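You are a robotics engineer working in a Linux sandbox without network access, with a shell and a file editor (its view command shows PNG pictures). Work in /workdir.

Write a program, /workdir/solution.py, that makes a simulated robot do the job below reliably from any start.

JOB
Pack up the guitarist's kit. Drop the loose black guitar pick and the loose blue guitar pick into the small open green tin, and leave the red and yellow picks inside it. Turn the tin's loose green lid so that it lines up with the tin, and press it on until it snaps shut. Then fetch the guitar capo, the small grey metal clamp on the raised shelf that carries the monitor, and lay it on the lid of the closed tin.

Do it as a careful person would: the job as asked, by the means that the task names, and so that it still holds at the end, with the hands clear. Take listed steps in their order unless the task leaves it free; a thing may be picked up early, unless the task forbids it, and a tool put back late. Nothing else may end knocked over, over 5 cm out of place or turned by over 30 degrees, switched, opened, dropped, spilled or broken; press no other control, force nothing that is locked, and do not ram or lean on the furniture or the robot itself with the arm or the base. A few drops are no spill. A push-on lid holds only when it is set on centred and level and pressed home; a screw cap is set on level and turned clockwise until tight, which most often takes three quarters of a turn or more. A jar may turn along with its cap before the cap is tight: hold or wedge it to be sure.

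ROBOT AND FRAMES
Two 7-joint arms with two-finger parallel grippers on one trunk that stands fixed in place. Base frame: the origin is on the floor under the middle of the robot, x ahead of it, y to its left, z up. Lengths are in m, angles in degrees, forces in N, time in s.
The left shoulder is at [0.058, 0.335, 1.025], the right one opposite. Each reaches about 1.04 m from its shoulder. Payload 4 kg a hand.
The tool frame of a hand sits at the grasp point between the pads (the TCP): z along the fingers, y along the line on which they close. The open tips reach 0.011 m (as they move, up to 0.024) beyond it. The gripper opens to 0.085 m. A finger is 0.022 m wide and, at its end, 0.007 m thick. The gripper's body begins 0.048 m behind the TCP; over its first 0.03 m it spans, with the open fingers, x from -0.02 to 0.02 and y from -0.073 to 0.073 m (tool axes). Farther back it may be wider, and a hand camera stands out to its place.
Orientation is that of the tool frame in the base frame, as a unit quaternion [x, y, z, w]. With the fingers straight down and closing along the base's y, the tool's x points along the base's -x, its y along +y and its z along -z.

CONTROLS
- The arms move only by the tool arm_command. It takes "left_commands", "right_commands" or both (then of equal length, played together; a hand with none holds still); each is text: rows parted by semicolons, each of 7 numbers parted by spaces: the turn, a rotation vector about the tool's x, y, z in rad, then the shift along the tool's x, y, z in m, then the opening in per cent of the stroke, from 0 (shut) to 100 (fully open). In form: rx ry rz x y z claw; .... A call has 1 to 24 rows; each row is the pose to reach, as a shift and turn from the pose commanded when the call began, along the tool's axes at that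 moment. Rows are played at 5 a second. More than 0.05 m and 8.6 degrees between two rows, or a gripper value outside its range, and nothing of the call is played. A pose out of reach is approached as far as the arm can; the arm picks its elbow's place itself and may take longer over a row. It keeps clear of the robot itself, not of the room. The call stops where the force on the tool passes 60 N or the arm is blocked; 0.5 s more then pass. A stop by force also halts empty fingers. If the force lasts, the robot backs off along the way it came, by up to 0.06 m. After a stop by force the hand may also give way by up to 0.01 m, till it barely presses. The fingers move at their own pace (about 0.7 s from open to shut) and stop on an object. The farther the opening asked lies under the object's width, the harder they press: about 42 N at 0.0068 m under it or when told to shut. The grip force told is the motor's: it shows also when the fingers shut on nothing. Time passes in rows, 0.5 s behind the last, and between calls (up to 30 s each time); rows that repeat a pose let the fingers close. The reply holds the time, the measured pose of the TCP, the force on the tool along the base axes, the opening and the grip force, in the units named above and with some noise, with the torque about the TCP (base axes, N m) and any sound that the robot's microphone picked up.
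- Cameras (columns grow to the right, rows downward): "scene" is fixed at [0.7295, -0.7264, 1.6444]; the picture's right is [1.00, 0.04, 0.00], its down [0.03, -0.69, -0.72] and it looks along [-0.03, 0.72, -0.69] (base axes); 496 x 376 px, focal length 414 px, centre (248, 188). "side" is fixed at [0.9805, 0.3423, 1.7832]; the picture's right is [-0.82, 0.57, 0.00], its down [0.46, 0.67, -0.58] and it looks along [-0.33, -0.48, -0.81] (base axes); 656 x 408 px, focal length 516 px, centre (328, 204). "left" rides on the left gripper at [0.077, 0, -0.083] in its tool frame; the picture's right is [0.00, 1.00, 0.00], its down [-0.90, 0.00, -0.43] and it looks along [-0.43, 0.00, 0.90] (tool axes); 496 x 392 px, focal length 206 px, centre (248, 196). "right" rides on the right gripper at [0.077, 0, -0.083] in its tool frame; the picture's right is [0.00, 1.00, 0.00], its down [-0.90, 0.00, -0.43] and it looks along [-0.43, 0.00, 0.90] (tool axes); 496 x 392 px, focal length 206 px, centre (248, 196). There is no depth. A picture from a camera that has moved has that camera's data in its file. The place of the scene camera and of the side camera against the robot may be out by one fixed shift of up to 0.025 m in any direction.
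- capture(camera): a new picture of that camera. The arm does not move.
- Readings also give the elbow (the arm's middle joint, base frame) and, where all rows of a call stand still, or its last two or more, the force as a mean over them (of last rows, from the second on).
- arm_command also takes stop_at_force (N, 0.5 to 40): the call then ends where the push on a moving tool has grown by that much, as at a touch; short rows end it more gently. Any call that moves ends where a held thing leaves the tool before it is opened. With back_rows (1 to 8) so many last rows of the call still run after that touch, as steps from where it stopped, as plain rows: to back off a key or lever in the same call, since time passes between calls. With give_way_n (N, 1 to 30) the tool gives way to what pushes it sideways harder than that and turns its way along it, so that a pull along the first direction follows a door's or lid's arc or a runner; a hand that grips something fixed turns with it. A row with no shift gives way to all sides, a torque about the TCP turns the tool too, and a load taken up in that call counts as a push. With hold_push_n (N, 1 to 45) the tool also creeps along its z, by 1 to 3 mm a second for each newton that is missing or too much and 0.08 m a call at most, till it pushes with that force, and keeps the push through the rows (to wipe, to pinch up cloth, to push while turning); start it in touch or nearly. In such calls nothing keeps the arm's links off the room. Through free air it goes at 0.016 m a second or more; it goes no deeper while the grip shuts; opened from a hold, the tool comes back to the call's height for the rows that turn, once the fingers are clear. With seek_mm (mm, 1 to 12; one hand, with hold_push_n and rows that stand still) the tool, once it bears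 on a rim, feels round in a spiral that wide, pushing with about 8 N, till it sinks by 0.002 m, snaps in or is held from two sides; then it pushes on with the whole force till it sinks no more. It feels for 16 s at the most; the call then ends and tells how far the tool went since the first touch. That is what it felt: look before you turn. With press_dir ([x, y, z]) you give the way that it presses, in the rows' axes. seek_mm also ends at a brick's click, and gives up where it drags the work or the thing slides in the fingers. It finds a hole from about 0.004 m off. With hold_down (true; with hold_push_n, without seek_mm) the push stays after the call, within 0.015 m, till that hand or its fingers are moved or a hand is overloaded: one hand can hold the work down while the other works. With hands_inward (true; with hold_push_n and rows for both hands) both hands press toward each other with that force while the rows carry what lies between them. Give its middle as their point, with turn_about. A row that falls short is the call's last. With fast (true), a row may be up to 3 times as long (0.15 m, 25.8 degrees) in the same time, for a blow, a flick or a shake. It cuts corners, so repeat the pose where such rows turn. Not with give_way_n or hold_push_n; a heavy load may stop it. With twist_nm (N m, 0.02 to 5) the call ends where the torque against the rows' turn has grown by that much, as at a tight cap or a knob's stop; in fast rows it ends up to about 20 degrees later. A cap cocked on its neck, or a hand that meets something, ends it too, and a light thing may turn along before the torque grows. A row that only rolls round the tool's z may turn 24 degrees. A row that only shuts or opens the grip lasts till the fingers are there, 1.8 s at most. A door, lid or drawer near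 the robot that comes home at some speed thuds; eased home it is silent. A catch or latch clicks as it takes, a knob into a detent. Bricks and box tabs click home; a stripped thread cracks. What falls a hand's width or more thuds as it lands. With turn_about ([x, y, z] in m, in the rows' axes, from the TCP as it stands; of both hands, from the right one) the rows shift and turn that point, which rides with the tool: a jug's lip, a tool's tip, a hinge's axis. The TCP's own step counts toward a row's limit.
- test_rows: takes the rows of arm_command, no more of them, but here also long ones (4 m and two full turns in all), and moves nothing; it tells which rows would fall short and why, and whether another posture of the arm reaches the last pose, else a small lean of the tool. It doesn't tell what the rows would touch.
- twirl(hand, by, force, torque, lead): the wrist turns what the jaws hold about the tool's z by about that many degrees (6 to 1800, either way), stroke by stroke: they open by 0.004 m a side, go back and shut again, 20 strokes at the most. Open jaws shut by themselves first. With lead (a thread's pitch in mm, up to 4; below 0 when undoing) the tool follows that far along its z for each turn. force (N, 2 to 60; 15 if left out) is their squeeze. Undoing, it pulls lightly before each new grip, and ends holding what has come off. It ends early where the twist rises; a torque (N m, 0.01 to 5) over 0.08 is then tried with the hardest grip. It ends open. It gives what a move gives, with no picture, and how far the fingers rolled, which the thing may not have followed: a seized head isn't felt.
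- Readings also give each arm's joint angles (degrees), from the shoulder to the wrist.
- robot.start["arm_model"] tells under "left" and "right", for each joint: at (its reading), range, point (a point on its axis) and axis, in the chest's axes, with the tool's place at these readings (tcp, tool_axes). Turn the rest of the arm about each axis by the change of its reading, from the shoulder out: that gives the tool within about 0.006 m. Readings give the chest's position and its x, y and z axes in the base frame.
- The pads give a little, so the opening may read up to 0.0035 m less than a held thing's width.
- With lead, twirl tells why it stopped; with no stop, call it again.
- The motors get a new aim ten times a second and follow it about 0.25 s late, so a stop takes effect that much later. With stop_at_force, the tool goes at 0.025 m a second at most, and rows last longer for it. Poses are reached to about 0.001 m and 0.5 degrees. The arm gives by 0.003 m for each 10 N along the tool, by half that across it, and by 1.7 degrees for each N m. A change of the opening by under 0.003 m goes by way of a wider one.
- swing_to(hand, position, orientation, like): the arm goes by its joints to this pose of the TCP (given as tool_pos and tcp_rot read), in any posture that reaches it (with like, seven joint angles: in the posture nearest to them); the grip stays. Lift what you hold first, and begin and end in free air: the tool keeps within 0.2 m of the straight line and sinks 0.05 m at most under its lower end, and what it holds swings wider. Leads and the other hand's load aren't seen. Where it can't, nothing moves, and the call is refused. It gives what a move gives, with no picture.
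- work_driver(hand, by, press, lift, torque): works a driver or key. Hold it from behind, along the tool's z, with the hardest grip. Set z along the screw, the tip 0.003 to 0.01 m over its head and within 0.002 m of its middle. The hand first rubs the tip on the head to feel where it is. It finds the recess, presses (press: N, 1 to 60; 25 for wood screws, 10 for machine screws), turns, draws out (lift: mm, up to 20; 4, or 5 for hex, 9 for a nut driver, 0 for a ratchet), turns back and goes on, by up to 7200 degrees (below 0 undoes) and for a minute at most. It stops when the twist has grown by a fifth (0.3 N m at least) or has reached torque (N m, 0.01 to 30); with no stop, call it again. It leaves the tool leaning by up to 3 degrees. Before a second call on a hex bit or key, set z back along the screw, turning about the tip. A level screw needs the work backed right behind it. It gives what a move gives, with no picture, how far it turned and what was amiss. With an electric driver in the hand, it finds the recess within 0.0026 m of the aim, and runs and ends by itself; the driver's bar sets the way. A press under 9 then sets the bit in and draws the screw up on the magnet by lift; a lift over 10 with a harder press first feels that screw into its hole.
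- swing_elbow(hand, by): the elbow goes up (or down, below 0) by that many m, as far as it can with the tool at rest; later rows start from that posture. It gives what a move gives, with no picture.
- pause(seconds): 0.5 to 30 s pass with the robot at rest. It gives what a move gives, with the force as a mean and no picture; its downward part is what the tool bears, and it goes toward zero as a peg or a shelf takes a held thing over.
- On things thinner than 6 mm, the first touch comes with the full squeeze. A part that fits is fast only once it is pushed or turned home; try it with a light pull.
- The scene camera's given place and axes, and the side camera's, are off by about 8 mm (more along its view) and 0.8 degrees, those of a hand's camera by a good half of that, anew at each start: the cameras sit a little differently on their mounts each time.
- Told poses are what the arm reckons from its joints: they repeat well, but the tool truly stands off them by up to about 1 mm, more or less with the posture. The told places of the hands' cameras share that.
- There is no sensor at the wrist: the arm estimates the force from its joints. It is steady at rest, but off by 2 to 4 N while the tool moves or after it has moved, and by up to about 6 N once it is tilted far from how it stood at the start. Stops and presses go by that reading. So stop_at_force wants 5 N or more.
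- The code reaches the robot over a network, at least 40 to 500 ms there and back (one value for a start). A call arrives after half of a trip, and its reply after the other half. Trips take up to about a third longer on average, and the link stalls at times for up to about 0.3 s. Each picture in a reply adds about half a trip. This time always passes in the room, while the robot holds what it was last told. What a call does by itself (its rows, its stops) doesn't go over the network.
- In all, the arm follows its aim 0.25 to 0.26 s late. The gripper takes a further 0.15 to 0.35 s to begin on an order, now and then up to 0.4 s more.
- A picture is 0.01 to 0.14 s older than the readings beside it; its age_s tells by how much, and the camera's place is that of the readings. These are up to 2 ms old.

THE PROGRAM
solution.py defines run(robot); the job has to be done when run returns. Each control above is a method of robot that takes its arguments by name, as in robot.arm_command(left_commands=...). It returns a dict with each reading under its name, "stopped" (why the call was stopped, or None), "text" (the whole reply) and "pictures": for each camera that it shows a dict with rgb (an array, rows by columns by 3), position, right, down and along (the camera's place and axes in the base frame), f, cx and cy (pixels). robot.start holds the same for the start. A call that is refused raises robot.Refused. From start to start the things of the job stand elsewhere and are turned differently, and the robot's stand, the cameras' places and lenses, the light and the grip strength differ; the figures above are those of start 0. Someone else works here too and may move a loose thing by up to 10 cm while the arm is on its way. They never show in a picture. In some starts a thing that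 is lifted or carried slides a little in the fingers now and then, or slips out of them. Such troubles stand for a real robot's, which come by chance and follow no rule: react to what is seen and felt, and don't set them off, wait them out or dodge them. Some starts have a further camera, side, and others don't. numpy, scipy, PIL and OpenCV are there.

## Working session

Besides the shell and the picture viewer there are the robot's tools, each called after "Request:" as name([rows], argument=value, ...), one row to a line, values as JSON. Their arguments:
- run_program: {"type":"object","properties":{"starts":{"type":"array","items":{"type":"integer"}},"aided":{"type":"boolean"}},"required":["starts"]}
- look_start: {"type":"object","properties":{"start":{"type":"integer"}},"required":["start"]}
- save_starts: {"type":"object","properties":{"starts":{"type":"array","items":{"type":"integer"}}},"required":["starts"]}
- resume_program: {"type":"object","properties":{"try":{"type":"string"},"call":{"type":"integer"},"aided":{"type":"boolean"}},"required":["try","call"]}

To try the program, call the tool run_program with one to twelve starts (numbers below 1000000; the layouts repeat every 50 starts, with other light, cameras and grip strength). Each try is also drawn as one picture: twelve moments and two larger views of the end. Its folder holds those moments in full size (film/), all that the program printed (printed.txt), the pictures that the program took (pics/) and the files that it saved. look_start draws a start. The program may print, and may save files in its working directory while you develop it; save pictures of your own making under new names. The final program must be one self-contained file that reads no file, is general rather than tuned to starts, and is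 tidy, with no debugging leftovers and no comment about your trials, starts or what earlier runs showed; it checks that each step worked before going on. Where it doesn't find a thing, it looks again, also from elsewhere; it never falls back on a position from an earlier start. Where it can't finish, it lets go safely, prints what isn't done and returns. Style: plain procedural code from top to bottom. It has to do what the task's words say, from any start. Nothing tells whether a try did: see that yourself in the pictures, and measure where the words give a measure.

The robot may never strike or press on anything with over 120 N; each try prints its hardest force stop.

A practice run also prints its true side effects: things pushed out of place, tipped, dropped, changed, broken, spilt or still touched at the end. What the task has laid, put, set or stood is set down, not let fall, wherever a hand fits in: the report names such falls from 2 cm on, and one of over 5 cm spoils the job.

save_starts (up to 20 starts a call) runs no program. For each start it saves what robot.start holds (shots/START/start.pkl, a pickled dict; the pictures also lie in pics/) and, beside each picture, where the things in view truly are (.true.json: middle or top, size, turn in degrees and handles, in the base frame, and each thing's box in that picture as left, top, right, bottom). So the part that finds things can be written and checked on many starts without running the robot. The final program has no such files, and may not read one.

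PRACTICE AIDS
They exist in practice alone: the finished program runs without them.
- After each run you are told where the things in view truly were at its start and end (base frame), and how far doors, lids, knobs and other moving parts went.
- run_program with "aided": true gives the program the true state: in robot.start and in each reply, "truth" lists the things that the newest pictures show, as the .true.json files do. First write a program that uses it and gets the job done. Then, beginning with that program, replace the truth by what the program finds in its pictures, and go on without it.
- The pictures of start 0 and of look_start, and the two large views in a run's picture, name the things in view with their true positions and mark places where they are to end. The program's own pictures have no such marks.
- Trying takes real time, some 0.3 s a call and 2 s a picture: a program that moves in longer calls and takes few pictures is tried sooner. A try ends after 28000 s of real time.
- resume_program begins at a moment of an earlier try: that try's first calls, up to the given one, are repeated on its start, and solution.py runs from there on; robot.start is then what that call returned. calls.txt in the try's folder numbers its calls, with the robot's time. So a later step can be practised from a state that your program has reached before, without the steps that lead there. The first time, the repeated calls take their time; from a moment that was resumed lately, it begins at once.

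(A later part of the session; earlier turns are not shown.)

```bash
cd /workdir && ls && cat build.sh && wc -l motion.py fake.py seeing.py job.py && cat motion.py
```

```text
__pycache__
aid.py
build.sh
cal.pkl
cal2.pkl
cams.pkl
capo_stats.pkl
core.py
data.py
dbg.py
desk_stats.pkl
e1.py
e10.py
e11.py
e13.py
e14.py
e15.py
e16.py
e17.py
e18.py
e19.py
e2.py
e20.py
e21.py
e22.py
e3.py
e4.py
e5.py
e6.py
e7.py
e8.py
e9.py
ev.py
ev.sh
exp.sh
fake.py
fakevision.py
job.py
job_024.py
job_049.py
job_056.py
job_064.py
job_071.py
job_aided.py
lib0.py
lib1.py
lib2.py
log.sh
mont.py
motion.py
motion_024.py
motion_049.py
motion_056.py
motion_064.py
motion_071.py
motion_aided.py
mounts.pkl
o1.txt
o10.txt
o2.txt
o9.txt
old_solution.py
pics
res.sh
rows.pkl
runs
seeing.py
seeing_024.py
seeing_049.py
seeing_056.py
seeing_064.py
seeing_071.py
shelf_stats.pkl
shots
show.py
sm.py
solution.py
start0
t1.py
t10.py
t11.py
t12.py
t13.py
t14.py
t15.py
t16.py
t17.py
t18.py
t19.py
t2.py
t20.py
t21.py
t22.py
t23.py
t24.py
t25.py
t26.py
t27.py
t28.py
t29.py
t3.py
t30.py
t31.py
t32.py
t33.py
t34.py
t35.py
t36.py
t37.py
t38.py
t39.py
t4.py
t40.py
t41.py
t42.py
t43.py
t44.py
t45.py
t46.py
t47.py
t5.py
t6.py
t7.py
t8.py
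t9.py
tab.py
tab2.py
tab3.py
tj.sh
tr.sh
truth.py
v
#!/bin/sh
cd /workdir
if [ "$1" = final ]; then cat motion.py seeing.py job.py | grep -v '#DEBUG$' | sed 's/#FINAL //' > solution.py
else cat motion.py fake.py seeing.py job.py > solution.py; fi
python3 -m py_compile solution.py && wc -l solution.py
  328 motion.py
   26 fake.py
  335 seeing.py
  731 job.py
 1420 total
"""Packs the guitarist's kit: two picks into the tin, the lid pressed on, the capo laid on top."""
import contextlib
import itertools

import cv2
import numpy as np
from scipy.spatial.transform import Rotation

# A thing's place is [x, y, z of its top, heading of its long axis]; metres and degrees.
DESK, SHELF = 0.82, 0.975
TIN = np.array([0.082, 0.062, 0.020])
LID = np.array([0.086, 0.066, 0.008])
BAR = np.array([0.070, 0.015, 0.016])
PICK_HEIGHT, TIN_FLOOR, CLOSED_TOP = 0.0012, DESK + 0.004, DESK + 0.022
CAPO_MIDDLE, CAPO_WIDTH = 0.0195, 0.048
SIZES = {'tin': TIN, 'lid': LID, 'closed tin': np.array([0.086, 0.066, 0.022]), 'black': (0.024, 0.02), 'blue': (0.024, 0.02)}
KEYS, KEYBOARD_LENGTH = DESK + 0.009, 0.44
WORK_AREA, WHOLE_DESK, SHELF_AREA = ((0.502, 0.92), (-0.35, 0.55)), ((0.502, 0.96), (-0.55, 0.55)), ((0.93, 1.10), (-0.55, 0.05))
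CELL = 0.0015
# The desk's wood in white light: greenness and blueness.
WOOD = (-0.146, -0.276)
# Ways to pinch a pick by its rim: turn from its axis, width, middle (toward the tip, to the left).
PINCHES = ((0, 0.0254, 0, 0), (66.3, 0.021, -0.00615, -0.00115), (-66.3, 0.021, -0.00615, 0.00115))
# Tall furniture round the work area (place, length and width): the rack with the shelf, the drawer unit.
FURNITURE = [(np.array([1.125, 0, SHELF, 0]), (0.40, 2.0)), (np.array([0.975, 0.63, 0.985, 0]), (0.40, 0.50))]
# Poses from which the desk is seen (x, y, heading, lean); the first six cover all of it.
LOOKOUTS = ((0.47, 0.27, 0, 25), (0.58, 0.27, 0, 25), (0.68, 0.25, 0, 30), (0.47, -0.03, 0, 25), (0.58, -0.03, 0, 25), (0.68, -0.03, 0, 30),
            (0.50, 0.40, -20, 30), (0.52, 0.12, -30, 20), (0.68, 0.12, -15, 35), (0.52, -0.18, 25, 30), (0.70, -0.22, 15, 35),
            (0.72, -0.34, -10, 35), (0.56, -0.38, 0, 25))
LOOKOUT_HEIGHT = DESK + 0.135
SHELF_LOOKOUTS = ((0.84, -0.30), (0.87, -0.16), (0.88, -0.38))
# How far a tin that is out of reach is pulled nearer for each degree that it is turned.
PULL = 0.0015
# The leans at which an overturned capo is gripped and let go again.
TURNING_OVER = (58, -55)
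# How a lid that was let go may rest (height, slopes along and across it): beside the tin, on its rim, or leaning on it.
LID_RESTS = ((0.008, (0, 0)), (0.027, (0, 0)), (0.028, (0.14, 0)), (0.028, (-0.14, 0)), (0.028, (0, 0.16)), (0.028, (0, -0.16)),
             (0.021, (0.26, 0)), (0.021, (-0.26, 0)), (0.021, (0, 0.33)), (0.021, (0, -0.33)))
# The way of the lid's low corner from the tin's: mm along both walls, mm up, and how far the lid is tipped.
HOOKING = ((-5, 10, 0), (-5, 7, 0.5), (-5, 4, 1), (-5, 0, 1), (-5, -5, 1), (-5, -5, 1), (-2, -5, 1), (1, -5, 1), (3.5, -5, 1),
           (3.7, -5, 0.8), (3.9, -5, 0.6), (4.1, -4.8, 0.4), (4.3, -4.5, 0.2), (4.5, -4.2, 0), (4.5, -4.2, 0))

SHOULDER = {'left': np.array([0.058, 0.335, 1.025]), 'right': np.array([0.058, -0.335, 1.025])}
WRIST_REACH = 0.712
# Joint angles of an arm with its elbow up and nothing twisted.
EASY_POSTURE = [0, 5, 0, 100, 0, 68, 0]
FULL_GAP = 0.085
UP = np.array([0.0, 0.0, 1.0])

state = {}


# ---------------------------------------------------------------- geometry

def unit(az):
    return np.array([np.cos(np.radians(az)), np.sin(np.radians(az)), 0.0])


def wrap(angle, period=360):
    return (angle + period / 2) % period - period / 2


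def apart(a, b):
    return np.hypot(a[0] - b[0], a[1] - b[1])


def at_height(place, z):
    return np.array([place[0], place[1], z])


def heading_to(start, end):
    return np.degrees(np.arctan2(end[1] - start[1], end[0] - start[0]))


def bearing(hand, pos):
    return heading_to(SHOULDER[hand], pos)


def frame(az, lean, roll=0):
    """Tool axes with the fingers leaning toward heading az and the camera on top; roll lifts the left jaw."""
    lean, roll = np.radians([lean, roll])
    y = unit(az - 90) * np.cos(roll) - UP * np.sin(roll)
    z = unit(az) * np.sin(lean) + np.cross(unit(az), y) * np.cos(lean)
    return np.column_stack([np.cross(y, z), y, z])


def tip_length(gap):
    """How far the fingertips stand out beyond the TCP; they move on an arc."""
    return np.sqrt(0.0572 ** 2 - (gap / 2 - 0.005) ** 2) - 0.0329


def toe(az, lean, gap):
    """From the TCP to the middle between the two lowest corners of the fingertips."""
    return frame(az, lean) @ [-0.011, 0, tip_length(gap)]


def reachable(hand, pos, az, lean, roll=0):
    wrist = pos - 0.31 * frame(az, lean, roll)[:, 2]
    return np.linalg.norm(wrist - SHOULDER[hand]) < WRIST_REACH and abs(wrap(az - bearing(hand, pos))) < 140


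def hand_points(gap):
    """Points on the outside of fingers, gripper, camera and wrist, in the tool frame."""
    points = []
    for back, outs, half in ((0, (0, 0.008), 0.011), (0.008, (0, 0.008), 0.011), (0.017, (0, 0.015), 0.0135),
                             (0.028, (0, 0.018), 0.0135), (0.039, (0, 0.014, 0.028), 0.02), (0.052, (0, 0.016, 0.033), 0.02)):
        points += [(x, side * (gap / 2 + out), tip_length(gap) - back) for x in (-half, 0, half) for out in outs for side in (-1, 1)]
    points += [(x, y, -0.05) for x in (-0.02, 0.02) for y in np.linspace(-0.07, 0.07, 7)]
    points += [(x, y, z) for x, z in ((0.096, -0.072), (0.108, -0.095)) for y in (-0.022, 0.022)]
    points += [(0.08, y, z) for y in (-0.045, 0.045) for z in (-0.14, -0.18)]
    points += [0.047 * unit(a) + z * UP for a in range(0, 360, 45) for z in (-0.09, -0.14, -0.19, -0.24)]
    return np.array(points)


def clearance(pos, az, lean, gap, boxes):
    """Least distance between the hand and upright boxes; negative inside one."""
    points = pos + hand_points(gap) @ frame(az, lean).T
    least = 1.0
    for place, size in boxes:
        rel = points - place[:3]
        out = np.column_stack([abs(rel @ unit(place[3])) - size[0] / 2, abs(rel @ unit(place[3] + 90)) - size[1] / 2, rel[:, 2]])
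        least = min(least, (np.linalg.norm(np.maximum(out, 0), axis=1) + np.minimum(out.max(axis=1), 0)).min())
    return least


def crowding(pos, az, lean, gap, but):
    """Cost of coming near the furniture or any known thing except the one named."""
    things = [(place, SIZES[name]) for name, place in state['places'].items() if name != but] + state['keyboard']
    return (max(0, 0.004 - clearance(pos, az, lean, gap, things)) * 1000
            + max(0, 0.015 - clearance(pos, az, lean, gap, FURNITURE)) * 200)


def outside(points, place, size):
    """How far points (x, y) lie outside a thing's footprint; negative inside."""
    rel = np.asarray(points)[..., :2] - place[:2]
    return np.maximum(abs(rel @ unit(place[3])[:2]) - size[0] / 2, abs(rel @ unit(place[3] + 90)[:2]) - size[1] / 2)


def level_axes(heading):
    return np.array([unit(heading)[:2], unit(heading + 90)[:2]])


def rim(place, size):
    """Points (x, y) round a box's footprint."""
    return place[:2] + rectangle(size)[:, 0] @ level_axes(place[3])


def overlap(place, size, other, other_size):
    """How far one thing's outline reaches into another's footprint; negative if they are apart."""
    return -outside(rim(place, size), other, other_size).min()


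def on_tin(lid):
    """Whether a lid at this place must lie or lean on the tin."""
    tin = state['places'].get('tin')
    return tin is not None and (overlap(lid, LID, tin, TIN) > 0.005 or apart(lid, tin) < 0.03)


def desk_grid(z):
    return [np.array([x, y, z]) for x in np.arange(0.54, 0.85, 0.03) for y in np.arange(-0.32, 0.42, 0.03)]


def on_keys(point, margin):
    return any(outside(point, *box) < margin for box in state['keyboard'])


def free_desk(point):
    """Whether a thing let go over this point would lie on the desk, beside the keyboard."""
    return point[0] > WORK_AREA[0][0] + 0.015 and not on_keys(point, 0.03)


def facing(place, az):
    """The direction of a thing's long axis that is nearest to az."""
    return az + wrap(place[3] - az, 180)


def around(place, reach):
    return (place[0] - reach, place[0] + reach), (place[1] - reach, place[1] + reach)


# ---------------------------------------------------------------- arms

def read(hand, what):
    return np.array(state['reply'][f'{hand}_{what}'])


def tool_pose(hand):
    return read(hand, 'tool_pos'), Rotation.from_quat(read(hand, 'tcp_rot')).as_matrix()


def adopt(hand, pos, axes):
    """Takes this as the pose that the hand was last told."""
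    az = np.degrees(np.arctan2(axes[0, 1], -axes[1, 1]))
    lean, roll = np.degrees(np.arcsin([axes[:, 2] @ unit(az), -axes[2, 1]]))
    state[hand].update(pos=pos, axes=axes, lean=lean, roll=roll, az=bearing(hand, pos) + wrap(az - bearing(hand, pos)))


def play(hand, poses, **options):
    """Leads a hand through poses (position, axes); tells whether it got to the last one."""
    arm = state[hand]
    for first in range(0, len(poses), 24):
        part = poses[first:first + 24]
        rows = [[*Rotation.from_matrix(arm['axes'].T @ axes).as_rotvec(), *(arm['axes'].T @ (pos - arm['pos'])),
                 min(100, arm['gap'] / 0.000851)] for pos, axes in part]
        text = ';'.join(' '.join(f'{value:.5f}' for value in row) for row in rows)
        state['reply'] = state['robot'].arm_command(**{f'{hand}_commands': text}, **options)
        trace(hand, part[-1], options)#DEBUG
        state['snapped'] |= 'snap' in state['reply']['text']
        pos, axes = tool_pose(hand)
        astray = np.linalg.norm(pos - part[-1][0]) > 0.012 or np.linalg.norm(axes - part[-1][1]) > 0.1
        if state['reply']['stopped'] or astray or 'hold_push_n' in options:
            if astray and not state['reply']['stopped']: say('ASTRAY')#DEBUG
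            adopt(hand, pos, axes)
            return False
        adopt(hand, *part[-1])
    return True


def move(hand, pos=None, az=None, lean=None, gap=None, roll=0, step=0.04, hold=0, **options):
    """Goes straight to a pose, of which what is None stays; tells whether it got there."""
    arm = state[hand]
    start = np.array([*arm['pos'], arm['az'], arm['lean'], arm['roll']])
    goal = np.array([*(arm['pos'] if pos is None else pos), arm['az'] if az is None else az, arm['lean'] if lean is None else lean, roll])
    goal[3] = bearing(hand, goal) + wrap(goal[3] - bearing(hand, goal))
    arm['gap'] = arm['gap'] if gap is None else gap
    change = goal - start
    count = int(np.ceil(max(0.5, np.linalg.norm(change[:3]) / step, np.linalg.norm(change[3:]) / 7.5)))
    way = [start + change * min(1, (i + 1) / count) for i in range(count + hold)]
    return play(hand, [(pose[:3], frame(*pose[3:])) for pose in way], **options)


def aim(hand, pos):
    """The pose to command so that the hand, with its present offset, ends over pos."""
    return pos + at_height(state[hand]['pos'] - read(hand, 'tool_pos'), 0)


def rise(hand, by, **options):
    return move(hand, state[hand]['pos'] + by * UP, **options)


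def lift_clear(hand, z):
    """Raises an empty hand to at least this height."""
    for _ in range(2):
        if state[hand]['pos'][2] < z - 0.002:
            move(hand, at_height(state[hand]['pos'], z))


def feel_down(hand, pos, **options):
    """Sinks slowly toward pos until it touches; returns how far above pos it ended."""
    move(hand, pos, step=0.003, stop_at_force=5, **options)
    return read(hand, 'tool_pos')[2] - pos[2]


def twist(hand):
    """How far the joints that turn the arm about itself have wound up; the last one may go farther."""
    return (abs(read(hand, 'joint angles')[::2]) - [0, 0, 0, 55]).max()


def unwind(hand):
    """Swings the arm into an easy posture with the hand staying where it is."""
    arm = state[hand]
    with contextlib.suppress(state['robot'].Refused):
        state['reply'] = state['robot'].swing_to(hand=hand, position=arm['pos'].tolist(), like=EASY_POSTURE,
                                                 orientation=Rotation.from_matrix(arm['axes']).as_quat().tolist())
        say('UNWIND', hand, state['reply']['stopped'], read(hand, 'joint angles'))#DEBUG
        if state['reply']['stopped']:
            adopt(hand, *tool_pose(hand))


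def park(hand):
    if not state[hand]['parked']:
        lift_clear(hand, DESK + 0.08)
        move(hand, [0.40, 0.46 if hand == 'left' else -0.46, 1.10], 0, 15)
        state[hand]['parked'] = True
        if twist(hand) > 50:
            unwind(hand)


def travel(hand, pos, az, lean, gap):
    """Brings an empty hand to a pose over the desk, with the other arm out of the way; anew if the arm winds up."""
    park('right' if hand == 'left' else 'left')
    arm = state[hand]
    for again in (False, True):
        if again:
            park(hand)
        arm['parked'] = False
        if apart(arm['pos'], pos) > 0.03 or abs(wrap(arm['az'] - az)) > 25:
            lift_clear(hand, DESK + 0.07)
            if pos[2] < DESK + 0.07:
                move(hand, at_height(pos, DESK + 0.07), az, lean, gap)
        move(hand, pos, az, lean, gap, hold=1)
        if twist(hand) < 95:
            break


def carry(hand, pos, az, lean, holds, step=0.025):
    """Moves a held thing to a pose, going on after a stop while it is still held; tells whether it got there."""
    for _ in range(4):
        if move(hand, pos, az, lean, step=step, hold=1) or not holds(hand):
            return holds(hand)
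    return False


def carry_over_desk(hand, pos, az, lean, holds, avoid):
    """Carries a thing at a level, by a way round the things to avoid where the straight one crosses them."""
    arm = state[hand]
    start, options = arm['pos'], []
    for via in [(start + pos) / 2] + desk_grid(pos[2]):
        way = np.concatenate([np.linspace(start, via, 20), np.linspace(via, pos, 20)])
        lengths = np.linalg.norm(np.diff(way, axis=0), axis=1)
        over = sum(lengths[outside(way[1:], place, size) < 0.025].sum() for place, size in avoid)
        share = lengths[:19].sum() / max(lengths.sum(), 0.001)
        turn = wrap(arm['az'] - bearing(hand, start)) * (1 - share) + wrap(az - bearing(hand, pos)) * share
        pose = via, bearing(hand, via) + turn, arm['lean'] + share * (lean - arm['lean'])
        if not options or reachable(hand, *pose):
            options.append((lengths.sum() + 8 * over + 0.02 * bool(options), pose))
    detour = min(options, key=lambda option: option[0])
    return (detour is options[0] or carry(hand, *detour[1], holds)) and carry(hand, pos, az, lean, holds)


def stand_off(hand, pos, az, lean, distance):
    """A pose short of this one and facing it, from which the place is seen past a thing held well over the desk."""
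    options = []
    for aside in range(-120, 121, 15):
        spot, heading = pos - distance * unit(az + aside), az + 0.4 * aside
        cost = abs(aside) / 100 + 3 * apart(spot, state[hand]['pos']) + 40 * max(0, 0.55 - spot[0]) + 3 * on_keys(spot, 0.03)
        options.append((cost + 5 * (not reachable(hand, spot, heading, lean)), spot, heading))
    return min(options, key=lambda option: option[0])[1:]
```

```bash
cd /workdir && cat seeing.py
```

```text
# ---------------------------------------------------------------- pictures

def make_view(picture, tool, gap):
    """A picture as brightness, greenness and blueness, with its camera in the frame of the tool."""
    red, green, blue = np.log(picture['rgb'].astype(np.float32) + 8).transpose(2, 0, 1)
    axes = np.column_stack([picture['right'], picture['down'], picture['along']])
    return {'image': np.dstack([(red + green + blue) / 3, green - red, blue - green]), 'hidden': 0, 'smooth': {},
            'f': picture['f'], 'centre': np.array([picture['cx'], picture['cy']]) - 0.5, 'tool': tool, 'gap': gap,
            'eye': tool[1].T @ (np.array(picture['position']) - tool[0]), 'axes': tool[1].T @ axes}


def project(view, points):
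    """Pixels of points given in the tool frame."""
    rel = (points - view['eye']) @ view['axes']
    return view['centre'] + view['f'] * rel[..., :2] / np.maximum(rel[..., 2:], 0.001)


def to_pixels(view, points, places):
    """Pixels of a thing's points (along it, to its left and maybe up) for each of several places."""
    x, y, z, heading = (column.reshape(-1, *[1] * (points.ndim - 1)) for column in np.transpose(places))
    cos, sin = np.cos(np.radians(heading)), np.sin(np.radians(heading))
    along, left, up = points[..., 0], points[..., 1], points[..., 2:].sum(axis=-1)
    world = np.stack([x + cos * along - sin * left, y + sin * along + cos * left, z + up], axis=-1)
    return project(view, (world - view['tool'][0]) @ view['tool'][1])


def sample(view, pixels, blur):
    """The smoothed picture at these pixels; NaN where it shows nothing."""
    if blur not in view['smooth']:
        view['smooth'][blur] = cv2.GaussianBlur(view['image'], (0, 0), blur) + view['hidden']
    flat = np.clip(pixels, -9, 9999).reshape(len(pixels), -1, 2).astype(np.float32)
    values = cv2.remap(view['smooth'][blur], flat, None, cv2.INTER_LINEAR, borderValue=(np.nan,) * 3)
    return values.reshape(*pixels.shape[:-1], 3)


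def hide(view, pixels):
    """Leaves the area spanned by these pixels out of a view."""
    hull = cv2.convexHull(np.round(pixels).astype(np.int32).reshape(-1, 2))
    covered = cv2.dilate(cv2.fillConvexPoly(np.zeros(view['image'].shape[:2], np.uint8), hull, 1), np.ones((5, 5)))
    view.update(hidden=view['hidden'] + np.where(covered, np.nan, 0).astype(np.float32)[..., None], smooth={})


def hide_gripper(view):
    tip, half = tip_length(view['gap']), view['gap'] / 2
    pad = [(x, half + out, tip - back) for x in (-0.011, 0.011) for out, back in ((0, 0), (0.008, 0), (0.015, 0.009), (0, 0.038), (0.02, 0.038))]
    links = [(x, y, z) for x in (-0.014, 0.02) for y, z in ((half + 0.002, tip - 0.036), (half + 0.031, tip - 0.038), (0.074, -0.07), (0.005, -0.09))]
    body = [(x, y, z) for x, z in ((0.02, -0.055), (0.04, -0.08)) for y in (0, 0.04)]
    for part in (pad, links, body):
        for side in (-1, 1):
            hide(view, project(view, np.array(part) * [1, side, 1]))


def pieces(corners, length):
    """Cuts the line through these corners into pieces of about this length."""
    cuts = [np.linspace(a, b, 1 + max(1, round(np.linalg.norm(b - a) / length))) for a, b in zip(corners, corners[1:])]
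    return np.concatenate([np.stack([cut[:-1], cut[1:]], axis=1) for cut in cuts])


def edge_steps(view, ends, blur):
    """Colour on the left minus colour on the right of line pieces, given by their ends in pixels."""
    along = ends[..., 1:, :] - ends[..., :1, :]
    left = along[..., ::-1] * [1, -1] / (np.linalg.norm(along, axis=-1, keepdims=True) + 1e-9) * max(1, blur)
    line = ends[..., :1, :] + along * np.linspace(0.1, 0.9, 5)[:, None]
    return (sample(view, line + left, blur) - sample(view, line - left, blur)).mean(axis=-2)


def any_contrast(steps):
    return np.linalg.norm(steps * [10, 20, 10], axis=-1)


def green_contrast(steps):
    return np.maximum(steps[..., 1], 0) * 30


def box_contrast(steps):
    """Mostly green against the ground; where the metal mirrors the desk, any edge has to do."""
    return green_contrast(steps) + any_contrast(steps) / 3


def edge_score(strengths):
    return np.nan_to_num(np.log1p(strengths ** 2), nan=0.7).mean(axis=-1)


def best_fit(score, middle, spans, steps):
    """The numbers that score best: a grid on the blurred picture, then ever finer ones on the sharp picture."""
    steps = np.array(steps, float)
    counts = np.round(np.array(spans) / steps)
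    for blur in (1.6, 0.8, 0.8, 0.8, 0.8, 0.8):
        lines = [mid + step * np.arange(-count, count + 1) for mid, step, count in zip(middle, steps, counts)]
        grid = np.stack(np.meshgrid(*lines), axis=-1).reshape(-1, len(lines))
        scores = np.concatenate([score(grid[first:first + 2000], blur) for first in range(0, len(grid), 2000)])
        middle, steps, counts = grid[scores.argmax()], steps * 0.5, np.minimum(counts, 2)
    return middle


def pad_edges(gap):
    """The visible edges of the finger pads, in the tool frame."""
    edges = (((10.4, 7, 0.8), (10.4, 1.5, 0.8), 3), ((8, 0, 0.8), (-8, 0, 0.8), 8), ((-10.4, 0, 4), (-10.4, 0, 34), 8),
             ((10.4, 7.7, 3), (10.4, 7.7, 34), 11), ((10.4, 2.2, 3), (10.4, 2.2, 34), 11))
    millimetres = np.concatenate([pieces(np.array([a, b]), length) for a, b, length in edges])
    one = millimetres * [0.001, 0.001, -0.001] + [0, gap / 2, tip_length(gap)]
    return np.concatenate([one, one * [1, -1, 1]])


def fit_mount(views):
    """Shift and roll of a hand's camera on its mount, from where the finger pads appear."""
    def score(mounts, blur):
        total = 0
        for view in views:
            pixels = project(view, pad_edges(view['gap']) - mounts[:, None, None, :3]) - view['centre']
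            pixels += np.radians(mounts[:, 3, None, None, None]) * pixels[..., ::-1] * [1, -1]
            total += edge_score(np.linalg.norm(8 * edge_steps(view, view['centre'] + pixels, blur), axis=-1))
        return total
    rough = best_fit(score, np.zeros(4), (0.016, 0.016, 0.018, 0), (0.0012, 0.0012, 0.002, 1))
    return best_fit(score, rough, (0.002, 0.002, 0.003, 1.6), (0.001, 0.001, 0.0015, 0.8))


def fit_cast(views):
    """The colour cast of a hand's camera, from the wood of the desk."""
    colours = np.concatenate([from_above(view, DESK, ((0.52, 0.9), (-0.05, 0.32)))[1] for view in views])
    return np.float32([0, *(np.nanmedian(colours[..., 1:], axis=(0, 1)) - WOOD)])


def corrected(view, mount, cast):
    """The view as a camera without these faults would give it, with the gripper left out."""
    turn = Rotation.from_rotvec([0, 0, np.radians(mount[3])]).as_matrix()
    view = dict(view, eye=view['eye'] + mount[:3], axes=view['axes'] @ turn, image=view['image'] - cast)
    hide_gripper(view)
    return view


# ---------------------------------------------------------------- finding things

def rectangle(size):
    return pieces(np.array([(1, 1), (-1, 1), (-1, -1), (1, -1), (1, 1)]) * size[:2] / 2, 0.008)


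def pick_outline():
    arcs = (((0.0096, 0), 0.0031, (-66, 0, 66)), ((-0.0088, 0.0072), 0.0039, (66, 123, 180)), ((-0.0088, -0.0072), 0.0039, (180, 237, 294)))
    corners = [middle + 1.06 * radius * unit(angle)[:2] for middle, radius, angles in arcs for angle in angles]
    return pieces(np.array(corners + corners[:1]), 0.006)


def capo_outline(upright):
    """Edges of the capo's bar, frame and blocks. Overturned, it shows its whole frame and lies aslant on a block."""
    lines = [([(-7, 33), (-7, -31), (-3, -35.5), (3, -35.5), (7, -31), (7, 33), (5, 35.5), (-5, 35.5), (-7, 33)], 0 if upright else -16)]
    if upright:
        lines += [([(9, -36.5), (22, -36.5), (31, -32), (36, -23)], -6), ([(12, -28), (24, -27)], -6),
                  ([(37, 28), (41, 0)], -6), ([(27, 28), (31, 0)], -6), ([(25, 29), (39, 29), (39, 44), (25, 44), (25, 29)], 2),
                  ([(20, -18), (36, -18), (36, -2), (20, -2), (20, -18)], 7)]
    else:
        lines += [([(9, -36.5), (22, -36.5), (31, -32), (36, -23), (41, 0), (36, 28)], -8),
                  ([(12, -28), (22, -28), (27, -22), (31, 0), (27, 28)], -8), ([(23, 29), (23, 44), (35, 44)], -8)]
    edges = np.concatenate([pieces(np.array([(*corner, up) for corner in corners]) / 1000, 0.012) for corners, up in lines])
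    if not upright:
        edges = (edges + [0, 0, BAR[2]]) * [1, -1, -1] @ Rotation.from_euler('y', 21, degrees=True).as_matrix() + 0.003 * UP
    return edges - [CAPO_MIDDLE, 0, 0]


def silhouette(view, outline, height, places):
    """An upright thing's outline in pixels: its top edge, or its foot where a wall shows."""
    top, foot = to_pixels(view, outline, places), to_pixels(view, outline, places - np.array([0, 0, height, 0]))
    along, down = top[..., 1, :] - top[..., 0, :], foot[..., 0, :] - top[..., 0, :]
    return np.where((along[..., 0] * down[..., 1] > along[..., 1] * down[..., 0])[..., None, None], foot, top)


def fit_outline(view, outline, height, contrast, guess, spans, steps):
    """The place near the guess where the outline lies best on edges, and the colour steps along it."""
    def steps_at(places, blur):
        return edge_steps(view, silhouette(view, outline, height, places), blur)
    place = best_fit(lambda places, blur: edge_score(contrast(steps_at(places, blur))), guess, spans, steps)
    return place, steps_at(place[None], 1.6)[0]


def from_above(view, z, area):
    """The view on a level plane: grid points (x, y) over the area and their colours."""
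    points = np.stack(np.meshgrid(np.arange(*area[0], CELL), np.arange(*area[1], CELL), indexing='ij'), axis=-1)
    return points, sample(view, to_pixels(view, points, [[0, 0, z, 0]])[0], 0.8)


def blurred(values, reach):
    """Local mean of a map over what is known of it."""
    known = cv2.GaussianBlur(np.isfinite(values).astype(np.float32), (0, 0), reach / CELL)
    return cv2.GaussianBlur(np.nan_to_num(values).astype(np.float32), (0, 0), reach / CELL) / np.maximum(known, 0.2)


def peaks(points, strength, least, spacing, count):
    """What a grid holds at the highest local maxima of a map."""
    strength = np.nan_to_num(strength).astype(np.float32)
    top = (strength >= cv2.dilate(strength, np.ones((round(2 * spacing / CELL) + 1,) * 2))) & (strength > least)
    return points[top][np.argsort(-strength[top])[:count]]


def colours_at(view, points, place):
    """The colours of those points of a thing that can be seen."""
    colours = sample(view, to_pixels(view, points, place[None]), 0.8).reshape(-1, 3)
    return colours[np.isfinite(colours[:, 0])]


def sharp_edges(view, outline, place):
    return any_contrast(edge_steps(view, to_pixels(view, outline, place[None]), 0.8))[0]


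def find_picks(view, z, area, least):
    """The black and blue picks that a view shows at this height, as (quality, name, place)."""
    outline, found = pick_outline(), []
    points, colours = from_above(view, z, area)
    spots = (blurred(colours, 0.003) - blurred(colours, 0.011)) * np.isfinite(colours)
    for seed in [seed for cue in (-spots[..., 0], spots[..., 1] + spots[..., 2]) for seed in peaks(points, cue, 0.08, 0.009, 40)]:
        place, steps = fit_outline(view, outline, 0, any_contrast, [*seed, z, 0], (0.006, 0.006, 0, 60), (0.002, 0.002, 1, 12))
        if np.mean(any_contrast(steps) > 0.7) < 0.7:
            continue
        # The outline nearly repeats every third of a turn about its centroid.
        turned = [place + [*(0.0026 * (unit(place[3] + turn) - unit(place[3]))), turn] for turn in (0, 120, -120)]
        fits = [fit_outline(view, outline, 0, any_contrast, guess, (0.002, 0.002, 0, 8), (0.001, 0.001, 1, 4)) for guess in turned]
        place, steps = max(fits, key=lambda fit: edge_score(sharp_edges(view, outline, fit[0])))
        inside, around = (colours_at(view, np.multiply.outer(scales, outline), place) for scales in ((0.2, 0.45, 0.7), (1.5, 1.7)))
        if np.isnan(steps).mean() > 0.15 or min(len(inside), len(around)) < 10 or not area[0][0] < place[0] < area[0][1]:
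            continue
        colour, ground = np.median(inside, axis=0), np.median(around, axis=0)
        unevenness = np.percentile(any_contrast(inside - colour), 80) + np.median(any_contrast(around - ground))
        quality = np.nanpercentile(any_contrast(steps), 15) / (unevenness + 0.3)
        if colour[1] > 0.15 or (colour[0] > ground[0] and colour[2] > 0):
            found.append((quality, 'blue', place))
        elif colour[1] > -0.35 and colour[2] > -0.55 and colour[0] < ground[0] + 0.1:
            found.append((quality, 'black', place))
    return [pick for pick in found if pick[0] > least]


def fit_box(view, name, guess, spans, steps, least_seen, slope=(0, 0)):
    """The green box near a guess, as a list of one (quality, name, place) or of none."""
    outline = rectangle(SIZES[name])
    place, steps = fit_outline(view, np.dstack([outline, outline @ slope]), SIZES[name][2], box_contrast, guess, spans, steps)
    seen, good, green = np.isfinite(steps[:, 1]).mean(), (box_contrast(steps) > 1.3).mean(), (green_contrast(steps) > 1.3).mean()
    return [(good, name, place)] if seen > least_seen and good > 0.84 * seen and green > 0.55 * seen else []


def plausible(boxes, vivid_points):
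    """Those boxes that stand clear of keys and furniture, and show the red or yellow pick only if they are the tin."""
    return [(quality, name, place) for quality, name, place in boxes
            if all(outside(place, *thing) > 0.02 for thing in FURNITURE + state['keyboard'])
            and (name == 'tin') == (outside(vivid_points, place, TIN) < (-0.006 if name == 'tin' else -0.018)).any()]


def find_boxes(view):
    """The open tin, told by its red and yellow picks, and the lid or the closed tin."""
    points, colours = from_above(view, DESK + 0.012, np.add(WORK_AREA, (-0.06, 0.02)))
    known = np.isfinite(colours[..., 1])
    if known.mean() < 0.01:
        return []
    vivid = known & (blurred(np.maximum(-colours[..., 1], -colours[..., 2]), 0.003) > 0.55)
    green = known & (blurred(colours[..., 1], 0.002) > np.percentile(colours[known, 1], 35) + 0.13)
    seeds = list(peaks(points, blurred(green | vivid, 0.018), 0.45, 0.03, 6))
    may_lean = state['cover'] == 'lid' and state['lid_handled']
    if may_lean and 'tin' in state['places']:
        beside = peaks(points, blurred(green & (outside(points, state['places']['tin'], TIN) > 0.004), 0.018), 0.45, 0.03, 6)
        seeds += [seed for seed in beside if all(apart(seed, other) > 0.01 for other in seeds)]
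    found = []
    for seed in seeds:
        name = 'tin' if vivid[np.linalg.norm(points - seed, axis=-1) < 0.038].any() else state['cover']
        box = fit_box(view, name, [*seed, DESK + SIZES[name][2], 0], (0.024, 0.024, 0, 90), (0.003, 0.003, 1, 5), 0.65)
        box = plausible(box, points[vivid])
        if may_lean and (not box or name == 'lid' and on_tin(box[0][2])):
            box = [fit for z, slope in LID_RESTS
                   for fit in fit_box(view, 'lid', [*seed, DESK + z, 0], (0.032, 0.032, 0, 90), (0.004, 0.004, 1, 6), 0.65, slope)]
            box = plausible(box, points[vivid])
            box = [fit for fit in box if (fit[2][2] > DESK + 0.01) == on_tin(fit[2])] or box
        found += box
    return found


def key_patches(view):
    """The points (x, y) of each large bluish and busy patch on the desk."""
    points, colours = from_above(view, KEYS, WORK_AREA)
    busy = blurred(abs(colours[..., 0] - blurred(colours[..., 0], 0.004)), 0.008) > 0.13
    keys = busy & (blurred(colours[..., 2], 0.004) > -0.05) & (blurred(colours[..., 1], 0.004) < 0.04)
    count, labels = cv2.connectedComponents(cv2.morphologyEx(keys.astype(np.uint8), cv2.MORPH_OPEN, np.ones((21, 21))))
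    patches = [points[labels == label] for label in range(1, count)]
    return [patch for patch in patches if len(patch) * CELL ** 2 > 0.006]


def find_keyboard(views):
    """The keyboard, of which the left end shows, as a list of one (place, size) or of none."""
    patches = [patch for view in views for patch in key_patches(view)]
    if not patches:
        return []
    patch = max(patches, key=len)
    (near, _), (far, left) = patch.min(axis=0), patch.max(axis=0)
    return [(np.array([(near + far) / 2, left - KEYBOARD_LENGTH / 2, KEYS, 0]), (far - near, KEYBOARD_LENGTH))]


def outline_guesses(view, outline, plain, z, area):
    """Places where an outline lies on edges and the plain points lie on none, out of a whole area and all headings."""
    points, colours = from_above(view, z, area)
    slope_x, slope_y = np.gradient(cv2.GaussianBlur(colours, (0, 0), 0.7), axis=(0, 1))
    edges = [np.log1p(np.minimum(any_contrast(2 * (slope_y * x - slope_x * y)), 3) ** 2) for x, y, _ in map(unit, range(0, 180, 10))]
    edges = [np.pad(cv2.GaussianBlur(np.nan_to_num(edge, nan=0.7).astype(np.float32), (0, 0), 0.8), 45) for edge in edges]
    rows, columns = points.shape[:2]
    totals = np.zeros((72, rows, columns), np.float32)
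    for turn, total in enumerate(totals):
        axes = level_axes(5 * turn)
        terms = [((a + b) / 2, np.degrees(np.arctan2(*(b - a)[::-1])), 1) for a, b in outline[..., :2] @ axes]
        for point, direction, weight in terms + [(point, 5 * turn, -1) for point in plain @ axes]:
            row, column = np.round(point / CELL).astype(int) + 45
            total += weight * edges[round(direction / 10) % 18][row:row + rows, column:column + columns]
    places = np.dstack([points, np.full((rows, columns), z), 5 * totals.argmax(axis=0)])
    return peaks(places, totals.max(axis=0), 0.85 * len(outline), 0.008, 16)


def find_capo(view, z, area, least=1.52):
    """The capo with its bar's top at this height. Its heading is from the bar to the frame; a fifth number is 1 if it is upright."""
    bar = np.array([(across - CAPO_MIDDLE, along) for across in (-0.003, 0, 0.003) for along in np.linspace(-0.028, 0.028, 29)])
    dim, found = np.median(view['image'][..., 0]) - 0.6, []
    for upright in (True,) if z > SHELF else (True, False):
        outline = capo_outline(upright)
        lever = np.linspace((0.0165, 0, -0.006), (0.0125, 0.028, -0.006), 15) * ([1, 1, 1] if upright else [1, -1, -1.2])
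        for guess in outline_guesses(view, outline, bar[29:58:2], z, area):
            place, _ = fit_outline(view, outline, 0, any_contrast, guess, (0.004, 0.004, 0, 4), (0.002, 0.002, 1, 2))
            colours, on_lever = colours_at(view, bar, place), colours_at(view, lever, place)
            if len(colours) < 40 or len(on_lever) < 4:
                continue
            grey = np.median(colours, axis=0)
            smooth = np.percentile(abs(np.diff(colours[:, 0])), 80) < 0.2 and abs(np.diff(on_lever[:, 0])).mean() < 0.123
            just_keys = on_keys(place, 0.01) and (grey[0] < dim or np.median(on_lever[:, 2]) > 0.15)
            quality = edge_score(np.minimum(sharp_edges(view, outline, place), 3))
            if quality > least and smooth and -0.2 < grey[1] < 0.01 and grey[2] > -0.3 and not just_keys:
                found.append((quality + 0.1 * upright, 'capo', np.append(place, upright)))
    return found


def best(found, name):
    """The place of the surest sighting of a thing, or None."""
    sightings = [sighting for sighting in found if sighting[1] == name]
    return max(sightings, key=lambda sighting: sighting[0])[2] if sightings else None
```

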